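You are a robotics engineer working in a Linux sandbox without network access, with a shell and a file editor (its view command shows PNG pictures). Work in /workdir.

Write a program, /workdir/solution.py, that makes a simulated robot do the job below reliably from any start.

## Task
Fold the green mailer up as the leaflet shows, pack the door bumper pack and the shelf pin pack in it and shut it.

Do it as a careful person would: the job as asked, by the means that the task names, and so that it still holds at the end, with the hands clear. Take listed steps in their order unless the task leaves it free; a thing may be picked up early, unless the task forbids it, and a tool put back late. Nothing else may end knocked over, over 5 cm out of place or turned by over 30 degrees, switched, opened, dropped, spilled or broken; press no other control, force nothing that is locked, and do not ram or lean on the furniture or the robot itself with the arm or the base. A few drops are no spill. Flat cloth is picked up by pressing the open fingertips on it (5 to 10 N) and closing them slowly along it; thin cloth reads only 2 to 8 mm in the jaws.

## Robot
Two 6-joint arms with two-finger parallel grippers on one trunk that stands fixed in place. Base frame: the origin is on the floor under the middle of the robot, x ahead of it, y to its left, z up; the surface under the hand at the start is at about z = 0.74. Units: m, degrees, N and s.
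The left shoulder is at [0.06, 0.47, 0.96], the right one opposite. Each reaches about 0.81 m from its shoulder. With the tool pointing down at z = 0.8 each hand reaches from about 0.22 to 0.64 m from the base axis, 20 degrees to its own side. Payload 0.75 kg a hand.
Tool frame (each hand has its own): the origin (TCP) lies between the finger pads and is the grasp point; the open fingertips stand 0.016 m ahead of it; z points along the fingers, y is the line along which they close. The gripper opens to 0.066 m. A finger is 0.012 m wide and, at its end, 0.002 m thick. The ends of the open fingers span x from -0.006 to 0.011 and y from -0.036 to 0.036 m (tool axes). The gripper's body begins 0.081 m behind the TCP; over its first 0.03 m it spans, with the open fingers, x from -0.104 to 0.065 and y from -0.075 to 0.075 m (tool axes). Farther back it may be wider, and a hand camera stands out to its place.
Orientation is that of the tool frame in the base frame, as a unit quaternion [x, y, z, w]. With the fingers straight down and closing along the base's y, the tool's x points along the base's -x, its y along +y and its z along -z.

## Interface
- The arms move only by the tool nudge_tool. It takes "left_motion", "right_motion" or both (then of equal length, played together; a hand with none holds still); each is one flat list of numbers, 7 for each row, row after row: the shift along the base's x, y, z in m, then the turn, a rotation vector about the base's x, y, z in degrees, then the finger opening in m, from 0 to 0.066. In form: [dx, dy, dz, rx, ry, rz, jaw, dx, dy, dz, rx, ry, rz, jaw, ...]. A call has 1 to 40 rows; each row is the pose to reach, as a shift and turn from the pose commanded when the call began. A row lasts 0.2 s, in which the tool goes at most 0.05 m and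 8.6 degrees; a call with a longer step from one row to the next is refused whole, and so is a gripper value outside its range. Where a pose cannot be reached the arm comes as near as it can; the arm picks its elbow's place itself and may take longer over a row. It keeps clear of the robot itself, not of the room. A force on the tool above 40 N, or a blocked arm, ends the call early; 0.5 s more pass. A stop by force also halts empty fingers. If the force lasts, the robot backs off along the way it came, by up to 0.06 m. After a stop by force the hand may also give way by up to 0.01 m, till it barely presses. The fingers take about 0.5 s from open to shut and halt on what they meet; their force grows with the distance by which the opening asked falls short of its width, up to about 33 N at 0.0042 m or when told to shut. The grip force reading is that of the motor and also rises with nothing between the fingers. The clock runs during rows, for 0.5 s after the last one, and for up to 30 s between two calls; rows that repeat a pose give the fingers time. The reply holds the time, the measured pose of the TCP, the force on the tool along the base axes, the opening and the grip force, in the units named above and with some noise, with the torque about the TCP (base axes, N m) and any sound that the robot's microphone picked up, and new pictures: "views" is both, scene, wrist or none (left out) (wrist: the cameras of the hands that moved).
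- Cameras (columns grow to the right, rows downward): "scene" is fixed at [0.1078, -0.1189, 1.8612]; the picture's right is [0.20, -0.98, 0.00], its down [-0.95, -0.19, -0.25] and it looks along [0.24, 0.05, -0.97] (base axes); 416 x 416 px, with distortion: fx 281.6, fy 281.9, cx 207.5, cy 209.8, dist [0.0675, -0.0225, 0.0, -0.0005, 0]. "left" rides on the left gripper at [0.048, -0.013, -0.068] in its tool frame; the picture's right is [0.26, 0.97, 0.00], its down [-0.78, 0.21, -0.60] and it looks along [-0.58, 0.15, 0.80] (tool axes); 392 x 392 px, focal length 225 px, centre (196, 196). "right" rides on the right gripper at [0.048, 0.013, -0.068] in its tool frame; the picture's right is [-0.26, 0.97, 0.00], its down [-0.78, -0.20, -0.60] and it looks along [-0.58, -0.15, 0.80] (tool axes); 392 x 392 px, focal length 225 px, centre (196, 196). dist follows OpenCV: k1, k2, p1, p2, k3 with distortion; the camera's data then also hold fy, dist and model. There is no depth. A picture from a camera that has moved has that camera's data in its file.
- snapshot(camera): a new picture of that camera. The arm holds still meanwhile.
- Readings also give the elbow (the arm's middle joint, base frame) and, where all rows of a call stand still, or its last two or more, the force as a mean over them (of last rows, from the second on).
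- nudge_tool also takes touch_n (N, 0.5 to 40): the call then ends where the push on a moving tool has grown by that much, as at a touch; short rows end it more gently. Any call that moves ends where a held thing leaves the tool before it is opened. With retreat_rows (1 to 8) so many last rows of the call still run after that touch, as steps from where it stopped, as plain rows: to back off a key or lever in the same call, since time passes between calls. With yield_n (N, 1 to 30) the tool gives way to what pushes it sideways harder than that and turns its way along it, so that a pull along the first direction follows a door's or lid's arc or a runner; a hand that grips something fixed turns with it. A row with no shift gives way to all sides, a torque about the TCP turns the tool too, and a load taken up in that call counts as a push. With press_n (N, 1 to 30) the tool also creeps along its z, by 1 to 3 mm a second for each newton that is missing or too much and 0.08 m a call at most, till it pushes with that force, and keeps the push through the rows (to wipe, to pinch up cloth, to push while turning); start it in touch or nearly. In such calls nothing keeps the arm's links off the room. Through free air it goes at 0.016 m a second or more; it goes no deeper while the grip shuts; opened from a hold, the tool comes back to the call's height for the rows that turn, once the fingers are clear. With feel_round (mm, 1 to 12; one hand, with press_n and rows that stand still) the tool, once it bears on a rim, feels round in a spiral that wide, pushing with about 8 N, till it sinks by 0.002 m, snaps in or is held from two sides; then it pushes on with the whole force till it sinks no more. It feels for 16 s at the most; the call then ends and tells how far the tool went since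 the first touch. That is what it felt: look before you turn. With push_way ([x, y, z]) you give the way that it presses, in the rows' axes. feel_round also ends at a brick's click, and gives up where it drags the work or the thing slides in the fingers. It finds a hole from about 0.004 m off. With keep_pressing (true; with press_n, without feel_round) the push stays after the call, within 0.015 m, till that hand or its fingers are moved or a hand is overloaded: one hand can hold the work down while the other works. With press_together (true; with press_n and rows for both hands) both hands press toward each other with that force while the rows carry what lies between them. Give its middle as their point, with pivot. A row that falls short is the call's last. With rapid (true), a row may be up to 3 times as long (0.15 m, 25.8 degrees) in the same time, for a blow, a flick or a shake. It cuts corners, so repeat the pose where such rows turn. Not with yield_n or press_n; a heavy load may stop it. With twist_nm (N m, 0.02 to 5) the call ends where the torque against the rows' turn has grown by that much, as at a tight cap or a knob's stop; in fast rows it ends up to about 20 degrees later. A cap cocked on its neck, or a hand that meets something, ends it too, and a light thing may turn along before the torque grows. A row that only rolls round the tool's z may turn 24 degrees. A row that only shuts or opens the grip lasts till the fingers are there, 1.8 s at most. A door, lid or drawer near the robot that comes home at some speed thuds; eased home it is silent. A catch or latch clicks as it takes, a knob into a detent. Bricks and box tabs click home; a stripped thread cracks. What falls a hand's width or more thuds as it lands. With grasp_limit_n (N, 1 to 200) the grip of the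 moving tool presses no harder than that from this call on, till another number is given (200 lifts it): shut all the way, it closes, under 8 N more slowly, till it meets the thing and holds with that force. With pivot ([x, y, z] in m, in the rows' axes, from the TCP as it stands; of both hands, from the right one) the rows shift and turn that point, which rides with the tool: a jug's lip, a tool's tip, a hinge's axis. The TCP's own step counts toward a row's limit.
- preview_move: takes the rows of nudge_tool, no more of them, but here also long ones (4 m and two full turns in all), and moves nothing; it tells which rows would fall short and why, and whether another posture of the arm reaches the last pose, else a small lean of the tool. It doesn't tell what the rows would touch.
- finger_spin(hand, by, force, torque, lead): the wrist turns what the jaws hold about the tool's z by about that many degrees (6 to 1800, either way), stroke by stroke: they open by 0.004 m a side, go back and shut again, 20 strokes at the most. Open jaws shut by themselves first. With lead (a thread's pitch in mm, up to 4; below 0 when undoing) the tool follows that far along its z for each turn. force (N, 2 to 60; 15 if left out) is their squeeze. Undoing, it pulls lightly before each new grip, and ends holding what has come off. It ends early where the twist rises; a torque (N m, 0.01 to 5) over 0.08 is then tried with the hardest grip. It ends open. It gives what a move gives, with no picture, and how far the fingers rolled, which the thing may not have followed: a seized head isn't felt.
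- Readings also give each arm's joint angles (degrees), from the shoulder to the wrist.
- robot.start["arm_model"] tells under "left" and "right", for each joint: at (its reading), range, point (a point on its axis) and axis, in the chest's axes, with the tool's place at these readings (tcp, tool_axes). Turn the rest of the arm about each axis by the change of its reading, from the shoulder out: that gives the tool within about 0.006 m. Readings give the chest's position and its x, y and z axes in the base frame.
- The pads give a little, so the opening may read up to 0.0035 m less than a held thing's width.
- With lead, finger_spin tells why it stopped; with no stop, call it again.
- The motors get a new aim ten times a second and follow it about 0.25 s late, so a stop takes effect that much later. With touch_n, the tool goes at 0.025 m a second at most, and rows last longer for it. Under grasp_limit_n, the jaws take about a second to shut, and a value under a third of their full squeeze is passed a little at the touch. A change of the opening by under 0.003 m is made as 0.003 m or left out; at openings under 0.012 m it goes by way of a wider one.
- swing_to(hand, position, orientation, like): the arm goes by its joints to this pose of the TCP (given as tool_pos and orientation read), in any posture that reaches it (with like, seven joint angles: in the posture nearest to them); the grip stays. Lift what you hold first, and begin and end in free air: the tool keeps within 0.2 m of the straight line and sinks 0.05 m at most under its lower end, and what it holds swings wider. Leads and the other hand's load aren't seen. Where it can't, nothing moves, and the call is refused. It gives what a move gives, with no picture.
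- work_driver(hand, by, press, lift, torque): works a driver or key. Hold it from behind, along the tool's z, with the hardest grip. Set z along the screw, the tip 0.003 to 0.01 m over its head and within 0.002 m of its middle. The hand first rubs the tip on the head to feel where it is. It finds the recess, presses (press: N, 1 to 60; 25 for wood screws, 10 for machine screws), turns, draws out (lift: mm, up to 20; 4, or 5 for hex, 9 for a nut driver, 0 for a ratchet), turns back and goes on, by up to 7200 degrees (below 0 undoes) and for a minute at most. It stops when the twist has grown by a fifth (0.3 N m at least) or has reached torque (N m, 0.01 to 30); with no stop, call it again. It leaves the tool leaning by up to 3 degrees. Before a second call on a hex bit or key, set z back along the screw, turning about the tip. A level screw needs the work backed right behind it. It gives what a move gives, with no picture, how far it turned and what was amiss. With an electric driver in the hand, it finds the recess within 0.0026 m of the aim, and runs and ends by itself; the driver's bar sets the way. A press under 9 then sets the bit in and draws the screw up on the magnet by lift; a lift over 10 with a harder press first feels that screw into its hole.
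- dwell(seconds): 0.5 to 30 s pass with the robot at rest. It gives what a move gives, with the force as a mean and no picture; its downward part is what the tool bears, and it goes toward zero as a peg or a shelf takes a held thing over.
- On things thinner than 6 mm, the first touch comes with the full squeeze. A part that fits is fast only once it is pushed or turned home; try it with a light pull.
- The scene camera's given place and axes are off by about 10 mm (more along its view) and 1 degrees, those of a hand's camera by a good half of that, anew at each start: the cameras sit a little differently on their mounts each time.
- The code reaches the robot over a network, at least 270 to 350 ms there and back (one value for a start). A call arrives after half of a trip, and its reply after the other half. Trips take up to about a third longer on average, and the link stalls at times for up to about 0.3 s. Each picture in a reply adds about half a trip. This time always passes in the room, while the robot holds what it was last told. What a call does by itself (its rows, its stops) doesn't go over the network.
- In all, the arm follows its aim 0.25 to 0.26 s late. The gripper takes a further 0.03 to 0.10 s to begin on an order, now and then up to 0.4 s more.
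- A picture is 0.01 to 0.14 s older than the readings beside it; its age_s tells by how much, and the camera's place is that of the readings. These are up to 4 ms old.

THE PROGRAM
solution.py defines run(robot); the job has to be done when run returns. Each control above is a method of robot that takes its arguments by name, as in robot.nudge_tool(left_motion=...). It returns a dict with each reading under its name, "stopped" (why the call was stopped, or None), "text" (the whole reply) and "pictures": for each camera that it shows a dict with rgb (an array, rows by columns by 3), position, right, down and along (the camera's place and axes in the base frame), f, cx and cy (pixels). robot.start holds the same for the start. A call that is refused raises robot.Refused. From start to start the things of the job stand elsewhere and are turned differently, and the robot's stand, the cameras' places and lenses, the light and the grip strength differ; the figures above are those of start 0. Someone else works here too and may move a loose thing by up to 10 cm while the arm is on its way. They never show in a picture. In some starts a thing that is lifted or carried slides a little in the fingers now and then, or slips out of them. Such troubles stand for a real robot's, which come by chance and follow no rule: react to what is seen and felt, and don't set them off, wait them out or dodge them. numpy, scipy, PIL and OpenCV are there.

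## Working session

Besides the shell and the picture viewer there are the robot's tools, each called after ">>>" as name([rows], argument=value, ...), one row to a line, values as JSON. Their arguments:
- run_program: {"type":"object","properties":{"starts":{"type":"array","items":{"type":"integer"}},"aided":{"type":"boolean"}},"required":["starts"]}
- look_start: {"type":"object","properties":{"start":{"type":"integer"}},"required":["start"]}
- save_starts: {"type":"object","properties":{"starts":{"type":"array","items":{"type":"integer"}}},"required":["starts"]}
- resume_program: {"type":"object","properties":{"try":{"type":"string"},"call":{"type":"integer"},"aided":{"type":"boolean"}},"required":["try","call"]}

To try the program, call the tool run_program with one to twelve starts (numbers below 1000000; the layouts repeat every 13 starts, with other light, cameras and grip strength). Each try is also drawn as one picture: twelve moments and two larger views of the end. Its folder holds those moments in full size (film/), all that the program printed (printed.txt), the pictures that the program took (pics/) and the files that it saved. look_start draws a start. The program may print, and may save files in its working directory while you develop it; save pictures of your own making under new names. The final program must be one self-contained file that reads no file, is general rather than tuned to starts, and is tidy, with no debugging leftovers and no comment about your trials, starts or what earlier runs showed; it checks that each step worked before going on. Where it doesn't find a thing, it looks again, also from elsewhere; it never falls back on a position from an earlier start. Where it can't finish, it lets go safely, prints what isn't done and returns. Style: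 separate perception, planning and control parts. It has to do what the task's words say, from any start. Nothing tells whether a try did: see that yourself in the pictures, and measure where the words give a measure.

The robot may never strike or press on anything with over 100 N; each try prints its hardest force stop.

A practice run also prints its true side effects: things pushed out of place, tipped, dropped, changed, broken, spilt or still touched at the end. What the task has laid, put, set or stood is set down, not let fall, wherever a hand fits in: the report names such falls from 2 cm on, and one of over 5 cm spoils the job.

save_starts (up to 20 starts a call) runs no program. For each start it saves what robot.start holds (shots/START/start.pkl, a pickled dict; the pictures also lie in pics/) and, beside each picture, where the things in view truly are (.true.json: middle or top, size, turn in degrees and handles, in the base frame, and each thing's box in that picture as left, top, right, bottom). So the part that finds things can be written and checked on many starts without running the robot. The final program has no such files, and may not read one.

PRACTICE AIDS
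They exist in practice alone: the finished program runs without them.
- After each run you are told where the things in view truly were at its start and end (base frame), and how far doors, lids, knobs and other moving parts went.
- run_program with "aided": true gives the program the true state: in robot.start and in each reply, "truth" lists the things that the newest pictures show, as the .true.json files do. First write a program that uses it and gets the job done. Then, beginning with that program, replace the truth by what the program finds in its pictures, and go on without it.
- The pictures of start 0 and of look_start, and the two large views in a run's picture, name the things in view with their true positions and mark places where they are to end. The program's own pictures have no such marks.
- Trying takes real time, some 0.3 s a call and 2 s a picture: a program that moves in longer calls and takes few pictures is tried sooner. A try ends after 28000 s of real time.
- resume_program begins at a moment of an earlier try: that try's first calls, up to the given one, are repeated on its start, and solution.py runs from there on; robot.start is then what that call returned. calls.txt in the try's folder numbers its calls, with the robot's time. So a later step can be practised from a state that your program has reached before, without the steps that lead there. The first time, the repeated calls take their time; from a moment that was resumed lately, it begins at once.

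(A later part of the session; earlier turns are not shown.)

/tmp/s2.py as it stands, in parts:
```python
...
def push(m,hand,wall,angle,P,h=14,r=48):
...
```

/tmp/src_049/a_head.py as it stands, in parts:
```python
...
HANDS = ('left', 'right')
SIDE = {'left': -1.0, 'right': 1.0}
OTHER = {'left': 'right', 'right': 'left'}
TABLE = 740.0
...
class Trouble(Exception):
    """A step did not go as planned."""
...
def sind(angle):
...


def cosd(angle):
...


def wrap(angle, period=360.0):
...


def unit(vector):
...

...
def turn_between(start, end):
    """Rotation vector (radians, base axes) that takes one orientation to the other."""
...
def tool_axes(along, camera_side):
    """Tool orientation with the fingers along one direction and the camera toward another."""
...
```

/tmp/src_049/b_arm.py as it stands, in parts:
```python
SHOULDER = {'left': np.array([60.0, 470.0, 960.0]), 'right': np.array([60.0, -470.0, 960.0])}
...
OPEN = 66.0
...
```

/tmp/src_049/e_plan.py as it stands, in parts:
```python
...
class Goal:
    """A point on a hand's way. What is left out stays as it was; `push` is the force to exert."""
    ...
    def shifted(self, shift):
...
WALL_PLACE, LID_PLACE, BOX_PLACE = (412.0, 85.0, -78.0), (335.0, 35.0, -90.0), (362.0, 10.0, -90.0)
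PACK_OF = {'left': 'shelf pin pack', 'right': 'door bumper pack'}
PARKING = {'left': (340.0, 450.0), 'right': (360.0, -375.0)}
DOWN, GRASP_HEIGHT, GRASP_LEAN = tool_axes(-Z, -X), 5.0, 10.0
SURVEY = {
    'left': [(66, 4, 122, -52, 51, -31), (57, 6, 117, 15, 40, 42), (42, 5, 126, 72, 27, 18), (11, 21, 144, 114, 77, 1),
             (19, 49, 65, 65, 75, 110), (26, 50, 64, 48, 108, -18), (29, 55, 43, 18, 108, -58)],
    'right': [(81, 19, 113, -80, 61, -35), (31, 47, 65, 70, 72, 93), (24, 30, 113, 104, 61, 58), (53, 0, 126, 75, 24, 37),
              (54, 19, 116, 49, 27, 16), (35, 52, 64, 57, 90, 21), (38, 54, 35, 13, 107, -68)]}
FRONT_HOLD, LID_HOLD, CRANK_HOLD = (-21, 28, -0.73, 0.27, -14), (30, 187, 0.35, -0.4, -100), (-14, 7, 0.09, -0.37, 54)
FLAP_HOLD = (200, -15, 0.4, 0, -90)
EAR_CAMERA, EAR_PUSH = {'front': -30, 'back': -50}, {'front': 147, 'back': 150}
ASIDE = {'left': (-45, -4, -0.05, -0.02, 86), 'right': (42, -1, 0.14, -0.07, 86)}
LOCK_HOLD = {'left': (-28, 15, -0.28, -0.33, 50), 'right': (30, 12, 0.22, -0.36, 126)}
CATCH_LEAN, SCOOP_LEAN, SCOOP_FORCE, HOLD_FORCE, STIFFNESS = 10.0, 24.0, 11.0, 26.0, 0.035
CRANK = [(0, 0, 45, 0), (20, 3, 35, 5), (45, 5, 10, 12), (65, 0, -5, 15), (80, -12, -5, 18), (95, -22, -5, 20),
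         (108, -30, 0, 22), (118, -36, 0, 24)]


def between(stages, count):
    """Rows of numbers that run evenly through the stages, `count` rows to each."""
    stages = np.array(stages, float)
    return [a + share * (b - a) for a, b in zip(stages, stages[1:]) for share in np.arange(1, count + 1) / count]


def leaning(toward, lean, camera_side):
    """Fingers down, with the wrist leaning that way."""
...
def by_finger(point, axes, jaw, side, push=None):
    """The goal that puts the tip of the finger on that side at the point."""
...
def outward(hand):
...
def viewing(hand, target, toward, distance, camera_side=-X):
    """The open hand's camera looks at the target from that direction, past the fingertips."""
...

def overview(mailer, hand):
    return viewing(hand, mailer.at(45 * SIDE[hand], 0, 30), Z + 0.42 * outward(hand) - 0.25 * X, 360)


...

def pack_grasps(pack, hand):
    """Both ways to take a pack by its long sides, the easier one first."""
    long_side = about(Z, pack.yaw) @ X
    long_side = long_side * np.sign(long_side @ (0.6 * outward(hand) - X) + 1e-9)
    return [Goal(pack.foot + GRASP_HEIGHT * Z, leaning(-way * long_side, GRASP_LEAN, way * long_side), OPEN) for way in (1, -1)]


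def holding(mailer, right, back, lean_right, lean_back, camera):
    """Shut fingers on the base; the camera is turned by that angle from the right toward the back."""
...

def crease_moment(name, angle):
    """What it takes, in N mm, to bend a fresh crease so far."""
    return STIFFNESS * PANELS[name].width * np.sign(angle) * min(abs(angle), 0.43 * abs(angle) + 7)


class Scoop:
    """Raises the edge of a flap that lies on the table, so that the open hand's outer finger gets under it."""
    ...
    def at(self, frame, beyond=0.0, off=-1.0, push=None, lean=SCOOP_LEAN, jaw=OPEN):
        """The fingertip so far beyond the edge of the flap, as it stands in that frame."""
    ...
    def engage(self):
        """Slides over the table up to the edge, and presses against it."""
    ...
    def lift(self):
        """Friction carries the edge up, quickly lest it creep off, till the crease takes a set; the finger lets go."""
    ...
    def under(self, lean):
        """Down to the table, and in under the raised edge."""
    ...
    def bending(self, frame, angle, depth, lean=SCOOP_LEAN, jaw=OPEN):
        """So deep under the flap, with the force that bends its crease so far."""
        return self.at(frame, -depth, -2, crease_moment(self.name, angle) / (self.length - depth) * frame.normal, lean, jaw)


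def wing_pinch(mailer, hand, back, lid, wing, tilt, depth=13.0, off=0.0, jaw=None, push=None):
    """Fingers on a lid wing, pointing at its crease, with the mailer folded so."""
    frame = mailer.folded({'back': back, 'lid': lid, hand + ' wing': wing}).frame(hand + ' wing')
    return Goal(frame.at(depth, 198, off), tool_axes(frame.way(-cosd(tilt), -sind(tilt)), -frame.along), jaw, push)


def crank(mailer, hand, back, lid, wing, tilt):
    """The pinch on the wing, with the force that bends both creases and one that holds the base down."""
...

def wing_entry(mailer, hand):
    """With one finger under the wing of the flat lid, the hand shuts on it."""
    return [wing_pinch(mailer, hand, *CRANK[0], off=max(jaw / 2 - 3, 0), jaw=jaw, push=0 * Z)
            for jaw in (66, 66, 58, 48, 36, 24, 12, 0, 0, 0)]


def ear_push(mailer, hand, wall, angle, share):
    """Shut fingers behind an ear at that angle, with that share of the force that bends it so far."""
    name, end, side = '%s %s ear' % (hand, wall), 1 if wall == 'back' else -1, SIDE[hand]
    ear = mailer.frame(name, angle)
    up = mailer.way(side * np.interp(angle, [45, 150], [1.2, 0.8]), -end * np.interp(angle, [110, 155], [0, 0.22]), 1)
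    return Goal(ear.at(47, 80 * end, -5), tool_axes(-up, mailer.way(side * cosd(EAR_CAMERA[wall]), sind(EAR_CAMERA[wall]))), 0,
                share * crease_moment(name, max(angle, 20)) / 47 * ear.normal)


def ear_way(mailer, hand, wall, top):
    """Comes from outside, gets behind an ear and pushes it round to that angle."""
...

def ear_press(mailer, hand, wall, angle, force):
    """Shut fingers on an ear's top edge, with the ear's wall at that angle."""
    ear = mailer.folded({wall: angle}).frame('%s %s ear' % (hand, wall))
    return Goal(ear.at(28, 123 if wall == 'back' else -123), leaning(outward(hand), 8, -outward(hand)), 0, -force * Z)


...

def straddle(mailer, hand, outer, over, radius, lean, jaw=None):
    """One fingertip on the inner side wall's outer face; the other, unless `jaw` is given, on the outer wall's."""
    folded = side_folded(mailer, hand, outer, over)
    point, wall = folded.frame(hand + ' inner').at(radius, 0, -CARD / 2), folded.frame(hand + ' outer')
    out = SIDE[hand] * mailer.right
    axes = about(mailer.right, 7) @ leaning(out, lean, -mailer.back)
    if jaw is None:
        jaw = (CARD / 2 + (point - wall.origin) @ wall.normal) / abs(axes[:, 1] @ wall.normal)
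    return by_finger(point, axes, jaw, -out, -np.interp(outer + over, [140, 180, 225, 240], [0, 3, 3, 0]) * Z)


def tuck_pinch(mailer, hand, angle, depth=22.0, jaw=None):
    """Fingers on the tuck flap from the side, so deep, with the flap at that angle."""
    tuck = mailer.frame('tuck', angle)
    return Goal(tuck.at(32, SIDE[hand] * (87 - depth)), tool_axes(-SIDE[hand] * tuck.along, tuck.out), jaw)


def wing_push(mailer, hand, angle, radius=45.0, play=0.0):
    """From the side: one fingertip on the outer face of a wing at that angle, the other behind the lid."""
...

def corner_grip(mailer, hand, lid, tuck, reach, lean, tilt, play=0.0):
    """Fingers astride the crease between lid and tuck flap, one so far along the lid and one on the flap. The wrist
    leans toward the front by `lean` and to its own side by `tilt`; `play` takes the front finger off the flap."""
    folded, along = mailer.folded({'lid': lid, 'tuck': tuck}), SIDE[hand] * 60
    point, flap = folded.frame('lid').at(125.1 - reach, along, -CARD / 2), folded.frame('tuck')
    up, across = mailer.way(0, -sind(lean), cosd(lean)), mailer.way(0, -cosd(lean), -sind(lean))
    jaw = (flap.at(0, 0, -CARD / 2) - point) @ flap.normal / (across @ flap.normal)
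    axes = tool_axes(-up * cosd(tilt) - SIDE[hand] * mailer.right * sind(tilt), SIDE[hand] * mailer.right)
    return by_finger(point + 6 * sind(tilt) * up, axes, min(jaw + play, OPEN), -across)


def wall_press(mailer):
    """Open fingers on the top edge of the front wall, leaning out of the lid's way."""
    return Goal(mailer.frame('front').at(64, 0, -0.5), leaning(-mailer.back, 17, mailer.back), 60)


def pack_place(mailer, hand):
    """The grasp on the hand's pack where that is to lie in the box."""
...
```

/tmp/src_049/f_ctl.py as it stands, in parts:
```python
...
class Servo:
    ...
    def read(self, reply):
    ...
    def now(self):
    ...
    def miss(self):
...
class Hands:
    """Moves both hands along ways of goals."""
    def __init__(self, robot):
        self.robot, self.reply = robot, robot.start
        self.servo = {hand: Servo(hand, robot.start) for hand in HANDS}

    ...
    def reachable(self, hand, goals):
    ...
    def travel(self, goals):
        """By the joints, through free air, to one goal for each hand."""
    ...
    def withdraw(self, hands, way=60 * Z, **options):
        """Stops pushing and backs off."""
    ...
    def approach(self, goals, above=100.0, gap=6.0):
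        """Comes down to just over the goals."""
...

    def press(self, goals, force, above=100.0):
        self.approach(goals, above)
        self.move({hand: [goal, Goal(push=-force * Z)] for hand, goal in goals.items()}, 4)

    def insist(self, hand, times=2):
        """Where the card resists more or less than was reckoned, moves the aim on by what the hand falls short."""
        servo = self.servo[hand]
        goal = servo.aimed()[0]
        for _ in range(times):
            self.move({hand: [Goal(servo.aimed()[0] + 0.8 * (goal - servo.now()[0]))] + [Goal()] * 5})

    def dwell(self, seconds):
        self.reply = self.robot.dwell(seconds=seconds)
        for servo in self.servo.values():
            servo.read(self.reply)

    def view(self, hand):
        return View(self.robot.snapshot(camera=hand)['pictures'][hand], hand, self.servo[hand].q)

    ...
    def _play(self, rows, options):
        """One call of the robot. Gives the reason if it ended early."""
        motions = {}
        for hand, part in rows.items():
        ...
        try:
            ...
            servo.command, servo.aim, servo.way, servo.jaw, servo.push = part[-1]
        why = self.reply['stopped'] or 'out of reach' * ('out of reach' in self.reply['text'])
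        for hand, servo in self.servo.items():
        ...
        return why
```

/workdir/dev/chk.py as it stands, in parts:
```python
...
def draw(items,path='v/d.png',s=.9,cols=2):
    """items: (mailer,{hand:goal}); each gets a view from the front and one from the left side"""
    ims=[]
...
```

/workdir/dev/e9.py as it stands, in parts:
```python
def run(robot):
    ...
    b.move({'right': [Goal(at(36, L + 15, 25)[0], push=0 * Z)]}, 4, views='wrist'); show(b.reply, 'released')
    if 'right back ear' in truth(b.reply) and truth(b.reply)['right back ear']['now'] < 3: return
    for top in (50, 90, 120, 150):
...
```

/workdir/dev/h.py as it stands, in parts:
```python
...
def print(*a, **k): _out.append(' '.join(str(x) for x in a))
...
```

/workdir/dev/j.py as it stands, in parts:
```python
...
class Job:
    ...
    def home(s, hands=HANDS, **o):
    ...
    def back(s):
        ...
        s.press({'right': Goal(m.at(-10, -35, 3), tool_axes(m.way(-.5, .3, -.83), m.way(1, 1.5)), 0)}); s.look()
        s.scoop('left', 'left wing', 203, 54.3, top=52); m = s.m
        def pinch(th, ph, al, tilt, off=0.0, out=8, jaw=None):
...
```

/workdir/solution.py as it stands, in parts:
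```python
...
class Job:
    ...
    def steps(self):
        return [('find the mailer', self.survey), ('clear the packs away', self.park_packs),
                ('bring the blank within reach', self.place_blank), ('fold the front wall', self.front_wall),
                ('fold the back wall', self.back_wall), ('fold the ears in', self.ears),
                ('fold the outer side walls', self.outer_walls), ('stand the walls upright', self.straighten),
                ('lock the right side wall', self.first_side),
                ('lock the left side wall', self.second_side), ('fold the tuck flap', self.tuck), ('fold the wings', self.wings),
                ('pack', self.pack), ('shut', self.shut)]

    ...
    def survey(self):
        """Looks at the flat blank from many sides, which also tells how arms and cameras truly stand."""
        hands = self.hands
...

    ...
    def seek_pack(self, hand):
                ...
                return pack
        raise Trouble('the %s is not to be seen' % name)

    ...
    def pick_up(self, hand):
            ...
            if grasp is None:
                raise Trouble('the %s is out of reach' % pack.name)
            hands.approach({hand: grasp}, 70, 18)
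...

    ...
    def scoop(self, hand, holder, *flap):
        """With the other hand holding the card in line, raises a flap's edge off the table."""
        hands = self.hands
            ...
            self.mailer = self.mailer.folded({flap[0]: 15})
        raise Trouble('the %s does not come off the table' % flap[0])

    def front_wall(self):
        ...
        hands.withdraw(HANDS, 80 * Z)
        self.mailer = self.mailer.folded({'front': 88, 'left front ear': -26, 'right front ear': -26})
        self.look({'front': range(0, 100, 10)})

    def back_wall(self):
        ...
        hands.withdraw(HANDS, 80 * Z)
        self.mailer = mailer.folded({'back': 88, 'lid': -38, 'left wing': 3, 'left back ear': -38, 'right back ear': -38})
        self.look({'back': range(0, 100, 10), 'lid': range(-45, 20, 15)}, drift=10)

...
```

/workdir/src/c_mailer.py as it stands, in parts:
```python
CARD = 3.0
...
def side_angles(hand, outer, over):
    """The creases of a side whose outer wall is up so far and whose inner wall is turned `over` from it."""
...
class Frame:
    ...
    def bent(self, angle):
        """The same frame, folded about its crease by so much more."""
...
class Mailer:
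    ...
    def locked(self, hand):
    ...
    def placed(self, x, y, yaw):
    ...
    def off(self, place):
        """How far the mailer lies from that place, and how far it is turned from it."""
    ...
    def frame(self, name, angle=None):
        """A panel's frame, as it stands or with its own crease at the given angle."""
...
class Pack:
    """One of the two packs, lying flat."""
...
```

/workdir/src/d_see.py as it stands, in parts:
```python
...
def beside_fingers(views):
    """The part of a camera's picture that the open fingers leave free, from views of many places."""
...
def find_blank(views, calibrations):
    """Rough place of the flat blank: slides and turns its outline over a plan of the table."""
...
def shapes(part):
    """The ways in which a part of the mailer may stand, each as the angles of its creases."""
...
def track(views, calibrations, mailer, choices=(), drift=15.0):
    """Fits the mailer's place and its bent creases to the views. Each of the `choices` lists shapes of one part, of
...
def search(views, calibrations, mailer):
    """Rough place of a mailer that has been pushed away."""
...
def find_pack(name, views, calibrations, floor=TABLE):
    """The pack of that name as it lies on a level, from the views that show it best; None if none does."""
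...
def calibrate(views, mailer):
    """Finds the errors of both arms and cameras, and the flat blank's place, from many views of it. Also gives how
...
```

```bash
cd /workdir && python3 - <<'E'
p='src/e_plan.py'; s=open(p).read()
def sub(a,b,new):
    global s
    i=s.index(a); j=s.index(b,i) if b else len(s); s=s[:i]+new+s[j:]
s=s.replace("EAR_CAMERA, EAR_PUSH = {'front': -30, 'back': -50}, {'front': 147, 'back': 150}","""EAR_CAMERA = {'front': -30, 'back': -50}
OVERFOLD = {'front': (150, 89, 162), 'back': (153, 84, 160), 'front ear': (147, 90, 165), 'back ear': (150, 90, 165),
            'tuck': (122, 71, 140), 'wing': (148, 87, 172)}""")
s=s.replace("CATCH_LEAN, SCOOP_LEAN, SCOOP_FORCE, HOLD_FORCE, STIFFNESS = 10.0, 24.0, 11.0, 26.0, 0.035","CATCH_LEAN, SCOOP_LEAN, SCOOP_FORCE, HOLD_FORCE, DRAG_FORCE = 10.0, 24.0, 11.0, 25.0, 10.0\nSTIFFNESS, KEPT, TABLE_FRICTION = 0.035, 0.56, 0.72")
sub("def overview(","def pack_grasps",'''def overview(mailer, hand, distance):
    """One camera looks from over the mailer and one from its front, each from its own side."""
    x, y, _ = np.clip(mailer.at(45 * SIDE[hand]), (280, -130, 0), (440, 220, 0))
    toward = Z + 0.42 * outward(hand) - (0.48 if hand == 'left' else 0.08) * X
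    return viewing(hand, np.array([x, y, TABLE + 30]), toward, distance)


def drag_route(mailer, place):
    """Places of the flat blank on its way: sideways first, so that the lid stays away from the table's back, and a
    little too far, as the fingers slip."""
    start = np.array([mailer.x, mailer.y, place[2] + wrap(mailer.yaw - place[2])])
    end = place + np.clip((place - start) * (0.15, 0.15, 0.5), (-12, -12, -10), (12, 12, 10))
    stages = [start, (min(start[0], end[0]), *end[1:]), end] if mailer.off(place)[0] > 50 and end[0] > start[0] + 20 else [start, end]
    return [mailer] + [mailer.placed(*stage) for stage in between(stages, 6)]


def drag_way(route, hand):
    """Shut fingers ride on the flat outer side wall, where they stay best within reach. They trail the wrist, lest
    friction dig them in."""
    choices = [[mailer.at(122 * SIDE[hand], back, CARD) for mailer in route] for back in (0, 15, -15, 30, -30, 45, -45)]
    spots = min(choices, key=lambda way: max(45, *(abs(spot[0] - 365) for spot in way)))
    axes = tool_axes(-Z - 0.35 * outward(hand) - 0.3 * X * max(unit(spots[-1] - spots[-2])[0], 0), -X)
    return [Goal(spots[0], axes, 0)] + [Goal(end, push=DRAG_FORCE * (TABLE_FRICTION * unit(end - start) - Z))
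                                        for start, end in zip(spots, spots[1:])]


def wall_pinch(mailer, hand, jaw=None):
    """Fingers astride the standing front wall."""
    return Goal(mailer.frame('front').at(42, 22 * SIDE[hand]), leaning(SIDE[hand] * mailer.right, 8, SIDE[hand] * mailer.right), jaw)


''')
sub("def wing_entry","def ear_push",'''def crank_stages(back, top):
    """Back wall, lid, wing and tilt of the hand, from the back wall's angle on up to `top`."""
    stages = np.array(CRANK + [(top, -36 - 0.8 * (top - 118), 0, 24)])
    return [[np.interp(angle, stages[:, 0], column) for column in stages.T] for angle in np.r_[back:top:4.0, top]]


def wing_entry(mailer, hand, stage):
    """With one finger under the wing, the hand shuts on it."""
    return [wing_pinch(mailer, hand, *stage, off=max(jaw / 2 - 3, 0), jaw=jaw, push=0 * Z)
            for jaw in (66, 66, 58, 48, 36, 24, 12, 0, 0, 0)]


def under_wing(mailer, hand, stage):
    """One finger goes under the wing of a lid that is off the table."""
    wing, axes = mailer.frame(hand + ' wing'), wing_pinch(mailer, hand, *stage).axes
    return [by_finger(wing.at(out, 198, off), axes, OPEN, -wing.normal) for out, off in ((72, -7), (40, -5))]


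''')
sub("def ear_press","def straddle",'''def ear_press(mailer, hand, wall, share, force):
    """Shut fingers on an ear's top edge, that share of the way to where the ear stands square and its wall upright."""
    name = '%s %s ear' % (hand, wall)
    square = {wall: 93, name: min(mailer[name], 90 - 0.5 * max(mailer[name] - 95, 0))}
    ear = mailer.folded({crease: mailer[crease] + share * (angle - mailer[crease]) for crease, angle in square.items()}).frame(name)
    return Goal(ear.at(28, 123 if wall == 'back' else -123), leaning(outward(hand), 8, -outward(hand)), 0, -force * Z)


def side_folded(mailer, hand, outer, over):
    return mailer.folded(side_angles(hand, outer, over))


''')
sub("def tuck_pinch","def tuck_pinch",'''def side_way(mailer, hand):
    """Raises a side wall from where it stands and turns its inner wall over into the box."""
    outer, over = mailer[hand + ' outer'] - 6, mailer.over(hand) - 6
    if mailer.locked(hand):
        return [straddle(mailer, hand, 90, 175, 40, 0, 34)]
    if over > 55:
        rise, stages = [(outer, over, 48, 28, OPEN)], [(outer, over, 48, 28), (86, max(over, 105), 45, 22)]
    else:
        stages = [(86, 92, 47, 28), (86, 105, 45, 22)]
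        rise = [(outer, over, 48, 28, 56)]
        rise += between(rise + [(76, 60, 48, 28, 56), (*stages[0], 62)], 7)
    return [straddle(mailer, hand, *row) for row in rise + between(stages + [(87, 148, 48, 2)], 10)]


def side_squeeze(mailer, hand, start, height):
    """From `start`, the fingers shut on the side wall, keeping that height."""
    shut = straddle(mailer, hand, 90, 180, 40, 0, 8)
    end = np.r_[shut.tip[:2], height]
    return [Goal(start.tip + share * (end - start.tip), shut.axes, start.jaw + share * (8 - start.jaw), 0 * Z)
            for share in np.linspace(0.2, 1, 5)] + [Goal(end, jaw=0)] * 5


''')
sub("def corner_grip","def wall_press",'''def corner_grip(mailer, hand, lid, tuck, play=0.0, out=0.0):
    """Fingers astride the crease between lid and tuck flap, always on the same two spots, so that they bend it by
    shutting. `play` takes the front finger off the flap, `out` takes both back from the crease."""
    folded, along = mailer.folded({'lid': lid, 'tuck': tuck}), SIDE[hand] * 60
    point = folded.frame('lid').at(85, along, -CARD / 2)
    across = folded.frame('tuck').at(32, along, -CARD / 2) - point
    up, tilt = np.cross(unit(across), mailer.right), np.interp(lid, [-40, 10, 40, 56], [72, 52, 32, 22])
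    axes = tool_axes(-up * cosd(tilt) - SIDE[hand] * mailer.right * sind(tilt), SIDE[hand] * mailer.right)
    return by_finger(point + (6 * sind(tilt) + out) * up, axes, min(np.linalg.norm(across) + play, OPEN), -across)


def lid_press(mailer, hand, lid):
    """One finger on the lid and the other in the air before it."""
    point = mailer.frame('lid', lid).at(85, SIDE[hand] * 60, -CARD / 2)
    up = mailer.way(0, -sind(10), cosd(10))
    axes = tool_axes(-up * cosd(22) - SIDE[hand] * mailer.right * sind(22), SIDE[hand] * mailer.right)
    return by_finger(point + 2 * up, axes, OPEN, mailer.back)


''')
s=s.replace('''def crease_moment(''','''def overfold(name, bent, angle):
    """How far to bend a crease so that it springs back to where it should stand; farther where it has been bent to
    `bent` before and stands at `angle` only."""
    first, rest, most = OVERFOLD[name.split(' ', 1)[-1]]
    if bent is None or angle < 0.35 * bent:
        return bent or first
    return min(bent + max(rest - angle, 0) / KEPT, most)


def crease_moment(''')
s=s.rstrip()+'''


def in_box(mailer, pack):
    """Whether the pack lies on the base, out of the way of the wings and the tuck flap."""
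    corners = pack.corners() - mailer.at()
    return np.abs(corners @ mailer.right).max() < 86 and -54 < (corners @ mailer.back).min() and (corners @ mailer.back).max() < 68


'''
open(p,'w').write(s)

p='src/f_ctl.py'; s=open(p).read()
sub("    def press(self, goals","    def insist",'''    def press(self, goals, force, above=100.0):
        """Comes down on the goals and bears on them with that force."""
        self.approach(goals, above)
        self.move({hand: [goal, Goal(push=-force * Z)] for hand, goal in goals.items()}, 4)
        if max(abs(self.servo[hand].miss()[2]) for hand in goals) > 12:
            raise Trouble('a finger does not bear where it should')

    def back_off(self, hand, opening):
        """After a mishap: stops pushing, opens so far, and leaves backward and upward as far as it reaches."""
        servo = self.servo[hand]
        tip, axes = servo.now()
        back = tip - axes[:, 2] * np.clip(TABLE + 200 - tip[2], 0, 70)
        for goal in (Goal(tip, axes, servo.jaw, 0 * Z), Goal(jaw=opening), Goal(back),
                     *(Goal(np.r_[back[:2], height]) for height in TABLE + np.array([110, 150, 190]) if height > back[2])):
            with suppress(Trouble):
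                self.move({hand: [goal, Goal()]}, 15, free=goal.jaw is None)

''')
s=s.replace('''        self.robot, self.reply = robot, robot.start
''','''        self.robot, self.reply, self.clicks = robot, robot.start, 0
''')
s=s.replace('''        why = self.reply['stopped'] or 'out of reach' *''','''        self.clicks += self.reply.get('heard', '').count('click')
        why = self.reply['stopped'] or 'out of reach' *''')
open(p,'w').write(s)
E
cat > src/g_job.py <<'E'
# ======================================================================= the job

class Job:
    """Goes through the leaflet's steps; each is done, looked at, and done again where it has not worked."""

    def __init__(self, robot):
        self.hands, self.mailer, self.packs = Hands(robot), None, dict.fromkeys(HANDS)
        self.unhidden, self.bent, self.clicks, self.laden = dict.fromkeys(HANDS, 1), {}, dict.fromkeys(HANDS, 0), None

    def steps(self):
        return [('find the mailer', self.survey), ('clear the packs away', self.park_packs),
                ('bring the blank within reach', self.place_blank), ('fold the front wall', self.front_wall),
                ('fold the back wall', self.back_wall), ('fold the ears in', self.ears),
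                ('fold the outer side walls', self.outer_walls), ('lock the right side wall', lambda: self.side('right')),
                ('lock the left side wall', lambda: self.side('left')), ('fold the tuck flap', self.tuck),
                ('fold the wings', self.wings), ('put the packs in', self.pack), ('shut the lid', self.shut)]

    def achieve(self, done, act, *parts, tries=4):
        """Acts and looks, at those parts above all, until it is done."""
        for _ in range(tries):
            if done():
                return
            try:
                act()
            except Trouble as trouble:
                print('Backing off, as', trouble)
                self.let_go()
            self.look(*parts)
        if not done():
            raise Trouble('it did not work in %d tries' % tries)

    def let_go(self):
        """Frees both hands; a pack is set down first."""
        hands = self.hands
        for hand in sorted(HANDS, key=lambda hand: hands[hand].push[2] < -15):
            opening = hands[hand].opening
            hands.back_off(hand, hands[hand].jaw if hand == self.laden or opening < 1 else min(opening + 22, OPEN))
        if self.laden:
            self.set_aside(self.laden)

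    # ------------------------------------------------------------------- looking

    def view(self, hand):
        view = self.hands.view(hand)
        view.clear *= self.unhidden[hand]
        return view

    def views_from(self, goals):
        self.hands.travel(goals)
        return [self.view(hand) for hand in goals]

    def survey(self):
        """Looks at the flat blank from many sides, which also tells how arms and cameras truly stand."""
        hands = self.hands
        for height in (990, 1030, 960):
            views = self.views_from({hand: Goal(np.array([340, 40, height]) + 240 * outward(hand), DOWN, OPEN) for hand in HANDS})
            for poses in zip(*(SURVEY[hand] for hand in HANDS)):
                views += self.views_from({hand: Goal(*hands[hand].calibration.tip(np.radians(q))) for hand, q in zip(HANDS, poses)})
            self.unhidden = {hand: beside_fingers([view for view in views if view.hand == hand]) for hand in HANDS}
            for view in views:
                view.clear *= self.unhidden[view.hand]
            rough = find_blank(views, hands.calibrations())
            if rough is None:
                continue
            calibrations, self.mailer, self.scatter = calibrate(views[2:], rough)
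            if (self.scatter > 8).sum() <= 2:
                for hand in HANDS:
                    hands[hand].calibration = calibrations[hand]
                    self.packs[hand] = find_pack(PACK_OF[hand], views, calibrations)
                return self.look()
        raise Trouble('the flat blank is not to be made out')

    def look(self, *parts):
        """Both hands go up and see how the mailer lies; those parts may stand in any way."""
        calibrations = self.hands.calibrations()
        for distance in (360, 380, 420, 360):
            views = self.views_from({hand: overview(self.mailer, hand, distance) for hand in HANDS})
            choices = [shapes(part) for part in parts]
            seen = track(views, calibrations, self.mailer, choices)
            if seen[1] > 0.25:
                seen = min(seen, track(views, calibrations, search(views, calibrations, self.mailer), choices), key=lambda fit: fit[1])
            if seen[1] < 0.4:
                shift, self.mailer = self.mailer.off(seen[0].place)[0], seen[0]
                if shift < 50:
                    return views
            elif distance > 360:
                parts = ('front', 'back', 'left side', 'right side', 'lid', *parts)
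        raise Trouble('the mailer is not to be made out')

    def glance(self, hand, flap):
        """A look at a flap on the table, with that hand's camera from where it is."""
        mailer, misfit = track([self.view(hand)], self.hands.calibrations(), self.mailer,
                               [[{flap: angle} for angle in (0, 10, 20, 30)]], 3)
        if misfit > 0.4 or self.mailer.off(mailer.place)[0] > 15:
            raise Trouble('the mailer is not where it was')
        self.mailer = mailer

    def seek_pack(self, hand):
        """Looks closely at the hand's pack; where it is not at its last place, searches the table."""
        last = [(self.packs[hand].foot, (210,)), (self.packs[hand].foot, (330, 210))] if self.packs[hand] else []
        spots = [np.array([x, 0, TABLE]) + y * outward(hand) for y in (330, 470, 170, 20) for x in (350, 500)]
        for spot, distances in last + [(spot, (330, 210)) for spot in spots]:
            for distance in distances:
                toward = Z + 0.25 * unit((SHOULDER[hand] - spot) * (1, 1, 0))
                goal = viewing(hand, spot, toward, max(distance, 330 * (self.mailer.off([*spot[:2], 0])[0] < 200)))
                floor = TABLE + CARD * (self.mailer.off([*spot[:2], 0])[0] < 90)
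                pack = find_pack(PACK_OF[hand], self.views_from({hand: goal}), self.hands.calibrations(), floor)
                if pack is None:
                    break
                aimed, spot = spot, pack.foot
            if pack and np.linalg.norm(spot - aimed) < 45:
                self.packs[hand] = pack
                return pack
        raise Trouble('the %s is not to be seen' % PACK_OF[hand])

    # ------------------------------------------------------------------- the packs

    def pick_up(self, hand):
        """Takes the hand's pack by its long sides and lifts it a little."""
        hands, pack = self.hands, self.seek_pack(hand)
        grasp = next((goal for goal in pack_grasps(pack, hand) if hands.reachable(hand, [goal, goal.shifted(70 * Z)])), None)
        if grasp is None:
            raise Trouble('the %s is out of reach' % pack.name)
        hands.approach({hand: grasp}, 70, 18)
        hands.move({hand: [grasp]}, 6, free=True)
        hands.move({hand: [Goal(jaw=0)] + [Goal()] * 5}, grasp_limit_n=12)
        self.laden = hand
        self.check_hold(hand)
        hands.move({hand: [Goal(grasp.tip + 16 * Z)]}, 8)

    def check_hold(self, hand):
        if abs(self.hands[hand].opening + 1 - Pack.SIZES[PACK_OF[hand]][1]) > 5:
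            self.laden = None
            raise Trouble('the %s is not between the fingers' % PACK_OF[hand])

    def put_down(self, hand, goal, play):
        """Lowers the pack to the goal, opens by `play` and goes up."""
        hands = self.hands
        hands.move({hand: [goal.shifted(8 * Z)]}, 15, free=True)
        self.check_hold(hand)
        hands.move({hand: [goal, Goal(), Goal(jaw=min(hands[hand].opening + play, OPEN)), Goal(), Goal()]}, 3)
        self.laden = None
        hands.withdraw([hand], 115 * Z, grasp_limit_n=200)

    def set_aside(self, hand):
        """Takes the pack to its place at the side of the table."""
        hands, place = self.hands, np.r_[PARKING[hand], TABLE]
        tip, axes = hands[hand].aimed()
        camera = min((-X, X), key=lambda way: np.linalg.norm(turn_between(axes, tool_axes(-Z, way))) + 0.8 * way[0])
        goal = Goal(place + GRASP_HEIGHT * Z, leaning(-camera, GRASP_LEAN, camera))
        hands.travel({hand: goal.shifted((tip[2] - goal.tip[2]) * Z)})
        self.put_down(hand, goal, 20)
        self.packs[hand] = Pack(PACK_OF[hand], *PARKING[hand], 0)

    def park_packs(self):
        """Makes room for the blank's side flaps and for the hands."""
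        for hand in HANDS:
            def clear():
                pack = self.packs[hand] or self.seek_pack(hand)
                return ((pack.corners()[:, :2] - PARKING[hand]) @ outward(hand)[:2]).min() > -65

            def park():
                self.pick_up(hand)
                self.set_aside(hand)
            self.achieve(clear, park, tries=6)

    def pack(self):
        hands = self.hands
        for hand in HANDS:
            def packed():
                pack = find_pack(PACK_OF[hand], [self.view(side) for side in HANDS], hands.calibrations(), TABLE + CARD)
                if pack and self.mailer.off([*pack.foot[:2], 0])[0] < 100:
                    self.packs[hand] = pack
                return pack is not None and in_box(self.mailer, pack)

            def put_in():
                self.bring_to(BOX_PLACE, 25)
                self.pick_up(hand)
                place, tip = pack_place(self.mailer, hand), hands[hand].aimed()[0]
                if self.mailer.off([*tip[:2], 0])[0] > 100:
                    hands.travel({hand: Goal(self.mailer.at(200 * SIDE[hand], 0, 28), place.axes)})
                    self.check_hold(hand)
                    hands.move({hand: [Goal(self.mailer.at(170 * SIDE[hand], 0, 96)), place.shifted(88 * Z)]}, 20, free=True)
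                self.put_down(hand, place, 9)
            self.achieve(packed, put_in, tries=6)

    # ------------------------------------------------------------------- moving the mailer

    def bring_to(self, place, slack):
        """Sees to it that the mailer lies within `slack` of that place."""
        move = self.drag if self.mailer['front'] < 60 else self.carry
        self.achieve(lambda: max(np.multiply(self.mailer.off(place), (1, 3))) < slack, lambda: move(place), tries=6)

    def drag(self, place):
        """Slides the flat blank under two fingertips."""
        hands, route = self.hands, drag_route(self.mailer, place)
        ways = {hand: drag_way(route, hand) for hand in HANDS}
        hands.press({hand: way[0] for hand, way in ways.items()}, DRAG_FORCE)
        self.mailer = self.mailer.placed(*place)
        hands.move(ways, 12)
        hands.move({hand: [way[-1].shifted(-0.7 * hands[hand].miss() * (1, 1, 0))] for hand, way in ways.items()})
        hands.withdraw(HANDS, 100 * Z)

    def carry(self, place):
        """Takes the mailer by its front wall, which is lifted a little."""
        hands, mailer = self.hands, self.mailer
        hand = 'left' if mailer.y + place[1] > -20 else 'right'
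        hands.approach({hand: wall_pinch(mailer, hand, 30)}, 80, 0)
        hands.move({hand: [Goal(jaw=0)] + [Goal()] * 3})
        self.check_pinch(hand)
        offset = (hands[hand].now()[0] - wall_pinch(mailer, hand).tip) * (0, 0, 1)
        self.mailer = mailer.placed(*place)
        hands.move({hand: [wall_pinch(mailer, hand).shifted(offset + 5 * Z), wall_pinch(self.mailer, hand).shifted(offset + 5 * Z)]}, 12, free=True)
        hands.move({hand: [wall_pinch(self.mailer, hand).shifted(offset + Z), Goal(), Goal(jaw=24), Goal(), Goal()]})
        hands.withdraw([hand], 90 * Z)

    def place_blank(self):
        self.bring_to(WALL_PLACE, 14)

    # ------------------------------------------------------------------- folding

    def hold(self, hand, pose, above=100.0):
        self.hands.press({hand: holding(self.mailer, *pose)}, HOLD_FORCE, above)

    def check_pinch(self, hand):
        if not 0.8 < self.hands[hand].opening < 6:
            raise Trouble('the card is not between the fingers')

    def top(self, name):
        return overfold(name, self.bent.get(name), self.mailer[name])

    def scoop(self, hand, holder, *flap):
        """With the other hand holding the card in line, raises a flap's edge off the table."""
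        hands = self.hands
        self.hold(OTHER[hand], holder)
        hands.approach({hand: Scoop(self.mailer, *flap).start()}, 90, 20)
        for _ in range(6):
            self.glance(hand, flap[0])
            scoop = Scoop(self.mailer, *flap)
            if scoop.gap > 7:
                return scoop
            hands.move({hand: [scoop.start().shifted(5 * Z)]}, 7, free=True)
            hands.move({hand: [scoop.start(), Goal(push=-3 * Z), Goal()]}, 2)
            hands.move({hand: scoop.engage(), OTHER[hand]: [Goal(push=6 * scoop.flap.out - HOLD_FORCE * Z)]}, 1.5)
            hands.move({hand: scoop.lift()}, 14)
            hands.move({OTHER[hand]: [Goal(push=-HOLD_FORCE * Z)]})
        raise Trouble('the %s does not come off the table' % flap[0])

    def front_wall(self):
        self.achieve(lambda: self.mailer['front'] > 80, self.raise_front, 'front', 'left front ear', 'right front ear')

    def raise_front(self):
        hands, top, angle = self.hands, self.top('front'), self.mailer['front']
        self.bring_to(WALL_PLACE, 16)
        flap = ('front', 30, self.mailer.right)
        if angle < 35:
            scoop = self.scoop('right', FRONT_HOLD, *flap)
            way = scoop.under(SCOOP_LEAN) + scoop.overfolding(10, top)
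        else:
            self.hold('left', FRONT_HOLD)
            scoop = Scoop(self.mailer, *flap)
            way = scoop.overfolding(angle - 15, top)
            hands.approach({'right': Goal(way[0].tip, way[0].axes, way[0].jaw)}, 90)
        hands.move({'right': way}, 7)
        hands.insist('right')
        hands.dwell(5)
        self.bent['front'] = top
        self.note('held', 'right')
        back = scoop.overfolding(70, top)
        hands.move({'right': [Goal(back[-4].tip), Goal(back[0].tip, push=0 * Z), Goal(back[0].tip + 12 * scoop.flap.out)]}, 10)
        hands.withdraw(HANDS, 80 * Z)
        self.mailer = self.mailer.folded({'front': 88, 'left front ear': -26, 'right front ear': -26})

    def back_wall(self):
        self.achieve(lambda: self.mailer['back'] > 73 and self.mailer['lid'] < -20, self.raise_back,
                     'back', 'left back ear', 'right back ear')

    def take_wing(self, top):
        """Gets the left wing between the fingers and the other hand on the base. Gives the stages of the way up."""
        hands = self.hands
        if self.mailer['back'] < 7:
            scoop = self.scoop('left', LID_HOLD, 'left wing', 198, -self.mailer.back)
            stages = crank_stages(0, top)
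            hands.move({'left': scoop.under(40) + [scoop.bending(scoop.flap.bent(8), 20, 14, 45)] + wing_entry(self.mailer, 'left', stages[0])}, 6)
            hands.withdraw(['right'], 30 * Z)
            self.hold('right', CRANK_HOLD, 75)
        else:
            self.hold('right', CRANK_HOLD)
            stages = crank_stages(self.mailer['back'], top)
            stages[0][1] = self.mailer['lid']
            way = under_wing(self.mailer, 'left', stages[0])
            hands.approach({'left': way[0]}, 90, 0)
            hands.move({'left': way + wing_entry(self.mailer, 'left', stages[0])}, 6)
        self.check_pinch('left')
        return stages

    def raise_back(self):
        """The lid, held by its wing, cranks the back wall up and over while it stays leaning back itself."""
        hands, top = self.hands, self.top('back')
        self.bring_to(LID_PLACE, 10)
        stages, mailer = self.take_wing(top), self.mailer
        hands.move({'left': [crank(mailer, 'left', *stage) for stage in stages[1:] if stage[0] <= 120]}, 8)
        self.check_pinch('left')
        hands.withdraw(['right'], mailer.way(30, -20, 110))
        self.hold('right', FLAP_HOLD)
        hands.move({'left': [crank(mailer, 'left', *stage) for stage in stages if stage[0] > 120]}, 8)
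        hands.dwell(3)
        hands.insist('left', 1)
        hands.dwell(4)
        self.check_pinch('left')
        self.bent['back'] = top
        self.note('held', 'left', HANDS)
        rest = (88, -38, 0, 20)
        hands.move({'left': [wing_pinch(mailer, 'left', *stage, push=share * hands['left'].push) for *stage, share in
                             between([(*stages[-1], 1), (125, -51, 0, 24, 0.6), (*rest, 0)], 7)]}, 10)
        hands.move({'left': [Goal(jaw=40), Goal(), Goal(), wing_pinch(mailer, 'left', *rest, depth=85)]}, 15)
        hands.withdraw(HANDS, 80 * Z)
        self.mailer = mailer.folded({'back': 86, 'lid': -37, 'left wing': 5, 'left back ear': -25, 'right back ear': -25})

    def ears(self):
        for hand in HANDS:
            names = ['%s %s ear' % (hand, wall) for wall in ('back', 'front')]
            left_open = lambda: [name for name in names if self.mailer[name] < 85.5 and self.top(name) > self.bent.get(name, 0) + 2
                                 or self.mailer[name] < 78]
            self.achieve(lambda: not left_open(), lambda: self.push_ears(hand, left_open()), *names)

    def push_ears(self, hand, names):
        hands = self.hands
        self.bring_to(BOX_PLACE, 12)
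        self.hold(OTHER[hand], ASIDE[OTHER[hand]])
        for name in names:
            wall, top = name.split()[1], self.top(name)
            way = ear_way(self.mailer, hand, wall, top)
            hands.approach({hand: way[0]}, 90)
            hands.move({hand: way}, 9)
            hands.dwell(6)
            self.bent[name] = top
            hands.move({hand: [ear_push(self.mailer, hand, wall, *row) for row in between([(top, 1), (88, 0), (60, 0)], 4)]}, 15)
            hands.withdraw([hand], self.mailer.way(SIDE[hand] * 20, 0, 70))
            self.mailer = self.mailer.folded({name: 90})
        hands.withdraw([OTHER[hand]], 90 * Z)

    def outer_walls(self):
        for hand in HANDS:
            self.achieve(lambda: self.mailer[hand + ' outer'] > 30, lambda: self.raise_side(hand), hand + ' side')

    def raise_side(self, hand):
        hands = self.hands
        self.bring_to(BOX_PLACE, 15)
        scoop = self.scoop(hand, LOCK_HOLD[OTHER[hand]], hand + ' inner', 8, -self.mailer.back)
        way = [scoop.bending(side_folded(self.mailer, hand, outer, over).frame(hand + ' inner'), over / 2, depth, lean)
               for outer, over, depth, lean in between(SIDE_RISE, 5)]
        hands.move({hand: scoop.under(36) + way}, 9)
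        hands.dwell(3)
        hands.move({hand: [Goal(way[-4].tip), Goal(way[11].tip, push=0 * Z), Goal(way[10].tip + 25 * scoop.flap.out)]}, 15)
        hands.withdraw(HANDS, 100 * Z)
        self.mailer = side_folded(self.mailer, hand, 46, 16)

    def side(self, hand):
        """The inner wall's tabs click into the base; without a click, a wall that stays down after all tries must do."""
        try:
            self.achieve(lambda: self.mailer.locked(hand) and self.clicks[hand] >= 2, lambda: self.lock_side(hand), hand + ' side')
        except Trouble:
            if not self.mailer.locked(hand):
                raise
            print('The %s inner wall is down, but only %d of its 2 tabs clicked.' % (hand, self.clicks[hand]))

    def press_ear(self, hand, wall):
        """Bears on an ear's top edge, so that its wall stands upright."""
        self.hands.approach({hand: ear_press(self.mailer, hand, wall, 0, 0)}, 80, 5)
        self.hands.move({hand: [ear_press(self.mailer, hand, wall, *row) for row in between([(0, 0), (0, 3), (1, 6)], 6)]}, 4)

    def straighten(self, hand):
        """Front and back wall sag outward, and their ears then stand too high for the side wall to go over them."""
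        ears = [(side, wall) for wall in ('front', 'back') for side in HANDS
                if self.mailer['%s %s ear' % (side, wall)] > 96 and self.mailer.over(side) < 55
                or side != hand and self.mailer[wall] < (88 if wall == 'front' else 82)]
        for side, wall in ears:
            name = '%s %s ear' % (side, wall)
            self.press_ear(side, wall)
            self.hands.dwell(6)
            self.hands.withdraw([side], 110 * Z)
            self.mailer = self.mailer.folded({wall: 90, name: min(self.mailer[name], 91)})
        if ears:
            self.look()

    def lock_side(self, hand):
        hands, holder = self.hands, OTHER[hand]
        first = not self.mailer.locked(holder)
        self.bring_to(BOX_PLACE, 15)
        if first:
            self.straighten(hand)
        mailer, way = self.mailer, side_way(self.mailer, hand)
        self.hold(holder, LOCK_HOLD[holder])
        hands.approach({hand: Goal(way[0].tip, way[0].axes, way[0].jaw)}, 70, 8)
        hands.move({hand: way}, 8)
        self.note('over', hand, HANDS)
        if first:
            hands.withdraw([holder], 90 * Z)
            self.mailer = mailer.folded({'back': max(mailer['back'] - 2, 80)})
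            self.press_ear(holder, 'back')
        clicks, squeeze = hands.clicks, side_squeeze(mailer, hand, way[-1], hands[hand].now()[0][2] + 1)
        hands.move({hand: squeeze}, 8)
        self.note('shut', hand, HANDS)
        for force in (22, 27):
            if self.clicks[hand] + hands.clicks - clicks < 2:
                hands.move({hand: [Goal(push=-force * Z), Goal(squeeze[-1].tip - 4 * Z)] + [Goal()] * 6}, grasp_limit_n=9)
                self.note('pulled', hand, HANDS)
        self.clicks[hand] += hands.clicks - clicks
        hands.move({hand: [Goal(push=0 * Z), Goal(jaw=26), Goal(), Goal()]}, grasp_limit_n=200)
        hands.withdraw(HANDS, 90 * Z)
        self.mailer = mailer.folded({hand + ' outer': 90, hand + ' top': 81, hand + ' inner': 99, 'front': 90.5, 'back': 89})

    def tuck(self):
        self.achieve(lambda: self.mailer['tuck'] > 60, self.bend_tuck, 'lid')

    def bend_tuck(self):
        hands = self.hands
        self.bring_to(BOX_PLACE, 15)
        self.hold('right', LOCK_HOLD['right'])
        mailer, start, top = self.mailer, self.mailer['tuck'], self.top('tuck')
        hands.approach({'left': tuck_pinch(mailer, 'left', start, -20, 44)}, 70, 0)
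        hands.move({'left': [tuck_pinch(mailer, 'left', start), Goal(jaw=0)] + [Goal()] * 4}, 10)
        self.check_pinch('left')
        hands.move({'left': [tuck_pinch(mailer, 'left', angle) for angle in np.r_[start:top:4.8, top]]})
        hands.dwell(6)
        self.bent['tuck'], rest = top, 0.59 * top
        hands.move({'left': [tuck_pinch(mailer, 'left', rest + 25), tuck_pinch(mailer, 'left', rest), Goal(jaw=24), Goal(), Goal(),
                             tuck_pinch(mailer, 'left', rest, -75)]}, 15)
        hands.withdraw(HANDS, 90 * Z)
        self.mailer = mailer.folded({'tuck': rest})

    def wings(self):
        for hand in HANDS:
            name = hand + ' wing'
            self.achieve(lambda: self.mailer[name] > (82 if self.bent.get(name, 0) < 170 else 72), lambda: self.bend_wing(hand), name)

    def bend_wing(self, hand):
        hands, name = self.hands, hand + ' wing'
        self.bring_to(BOX_PLACE, 15)
        self.hold(OTHER[hand], LOCK_HOLD[OTHER[hand]])
        mailer, top = self.mailer, self.top(name)
        way = [wing_push(mailer, hand, angle) for angle in np.r_[min(mailer[name], 60) - 18:min(top, 166):8, min(top, 166)]]
        hands.approach({hand: way[0].shifted(35 * SIDE[hand] * mailer.right)}, 80, 0)
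        hands.move({hand: way}, 8)
        if top > 168:
            hands.move({hand: [Goal(way[-1].tip - 4 * mailer.frame('lid').normal, jaw=0, push=0 * Z)] + [Goal()] * 7}, 8, grasp_limit_n=18)
        hands.dwell(6)
        self.bent[name] = top
        self.note('held', hand)
        hands.move({hand: [wing_push(mailer, hand, angle, play=4) for angle in np.arange(min(top, 160) - 10, 65, -15)]}, 10, grasp_limit_n=200)
        hands.withdraw([hand], 75 * SIDE[hand] * mailer.right)
        hands.withdraw(HANDS, 90 * Z)
        self.mailer = mailer.folded({name: 85})

    def shut(self):
        def is_shut():
            if self.mailer['lid'] > 80:
                self.hands.dwell(10)
                self.look('lid')
            return self.mailer['lid'] > 83
        self.achieve(is_shut, self.close_lid, 'lid')

    def close_lid(self):
        """The hand tips the lid forward, pinches the tuck flap in behind the front wall and presses the lid home."""
        hands = self.hands
        self.bring_to(BOX_PLACE, 15)
        mailer = self.mailer
        lid, tuck = mailer['lid'], mailer['tuck']
        grip = lambda *stages: [corner_grip(mailer, 'left', *row) for row in between(stages, 8)]
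        if lid < 5:
            hands.press({'right': wall_press(mailer)}, 10)
        first = corner_grip(mailer, 'left', lid - 3, tuck, 12, 20)
        hands.approach({'left': first.shifted(-70 * mailer.right * (lid < 5))}, 50, 0)
        hands.move({'left': [first] + grip((lid - 3, tuck, 12), (max(lid + 4, 10), tuck, 3)) + [Goal(push=-3 * Z)]}, 8)
        if lid < 5:
            hands.withdraw(['right'], mailer.way(110, -10, 70))
        hands.travel({'right': viewing('right', mailer.at(40, 0, 80), mailer.way(1, -0.1, 0.9), 230)})
        lid = max(lid + 4, 10)
        stages = [(lid, tuck, 0), (max(lid, 35), 100, 0), (max(lid, 54), 118, 0), (max(lid, 70), 118, 0)]
        for pair in zip(stages, stages[1:]):
            hands.move({'left': grip(*pair)}, 8)
            self.note('lid', 'left', ['right'])
        hands.move({'left': grip(stages[-1], (72, 112, 25)) + [lid_press(mailer, 'left', angle) for angle in range(74, 91, 2)]}, 8)
        self.note('lid', 'left', ['right'])
        hands.move({'left': [Goal(push=-12 * Z)]}, 8)
        hands.dwell(6)
        hands.withdraw(['left'], 90 * Z)
        self.mailer = mailer.folded({'lid': 90, 'tuck': 90})


E
python3 - <<'E'
p='/workdir/src/e_plan.py'; s=open(p).read()
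s=s.replace('''def between(stages''','''SIDE_RISE = [(0, 0, 4, 36), (8, 12, 20, 36), (30, 24, 20, 30), (55, 40, 20, 24), (78, 56, 20, 24)]


def between(stages''',1).replace("(118, -36, 0, 24)]\n\n\nSIDE_RISE","(118, -36, 0, 24)]\nSIDE_RISE")
s=s.replace('''def wing_pinch(''','''    def overfolding(self, first, top):
        """The finger carries the flap round, while the other one draws in out of the holding hand's way."""
        return [self.bending(self.flap.bent(angle), angle, min(angle / 2.5, 16), jaw=np.interp(angle, [70, 110], [OPEN, 32]))
                for angle in np.r_[first:top:7, top]]


def wing_pinch(''',1).replace("lean, jaw)\n\n\n    def overfolding","lean, jaw)\n\n    def overfolding")
open(p,'w').write(s)
E
cat > src/h_run.py <<'E'
def run(robot):
    job = Job(robot)
    steps = job.steps()
    for number, (_, step) in enumerate(steps):
        try:
            step()
        except Trouble as trouble:
            with suppress(Trouble):
                job.let_go()
            print('Stopped, as %s. Not done: %s.' % (trouble, '; '.join(name for name, _ in steps[number:])))
            return
    print('The mailer is folded, packed and shut.')
E
```

```text
(no output)
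```

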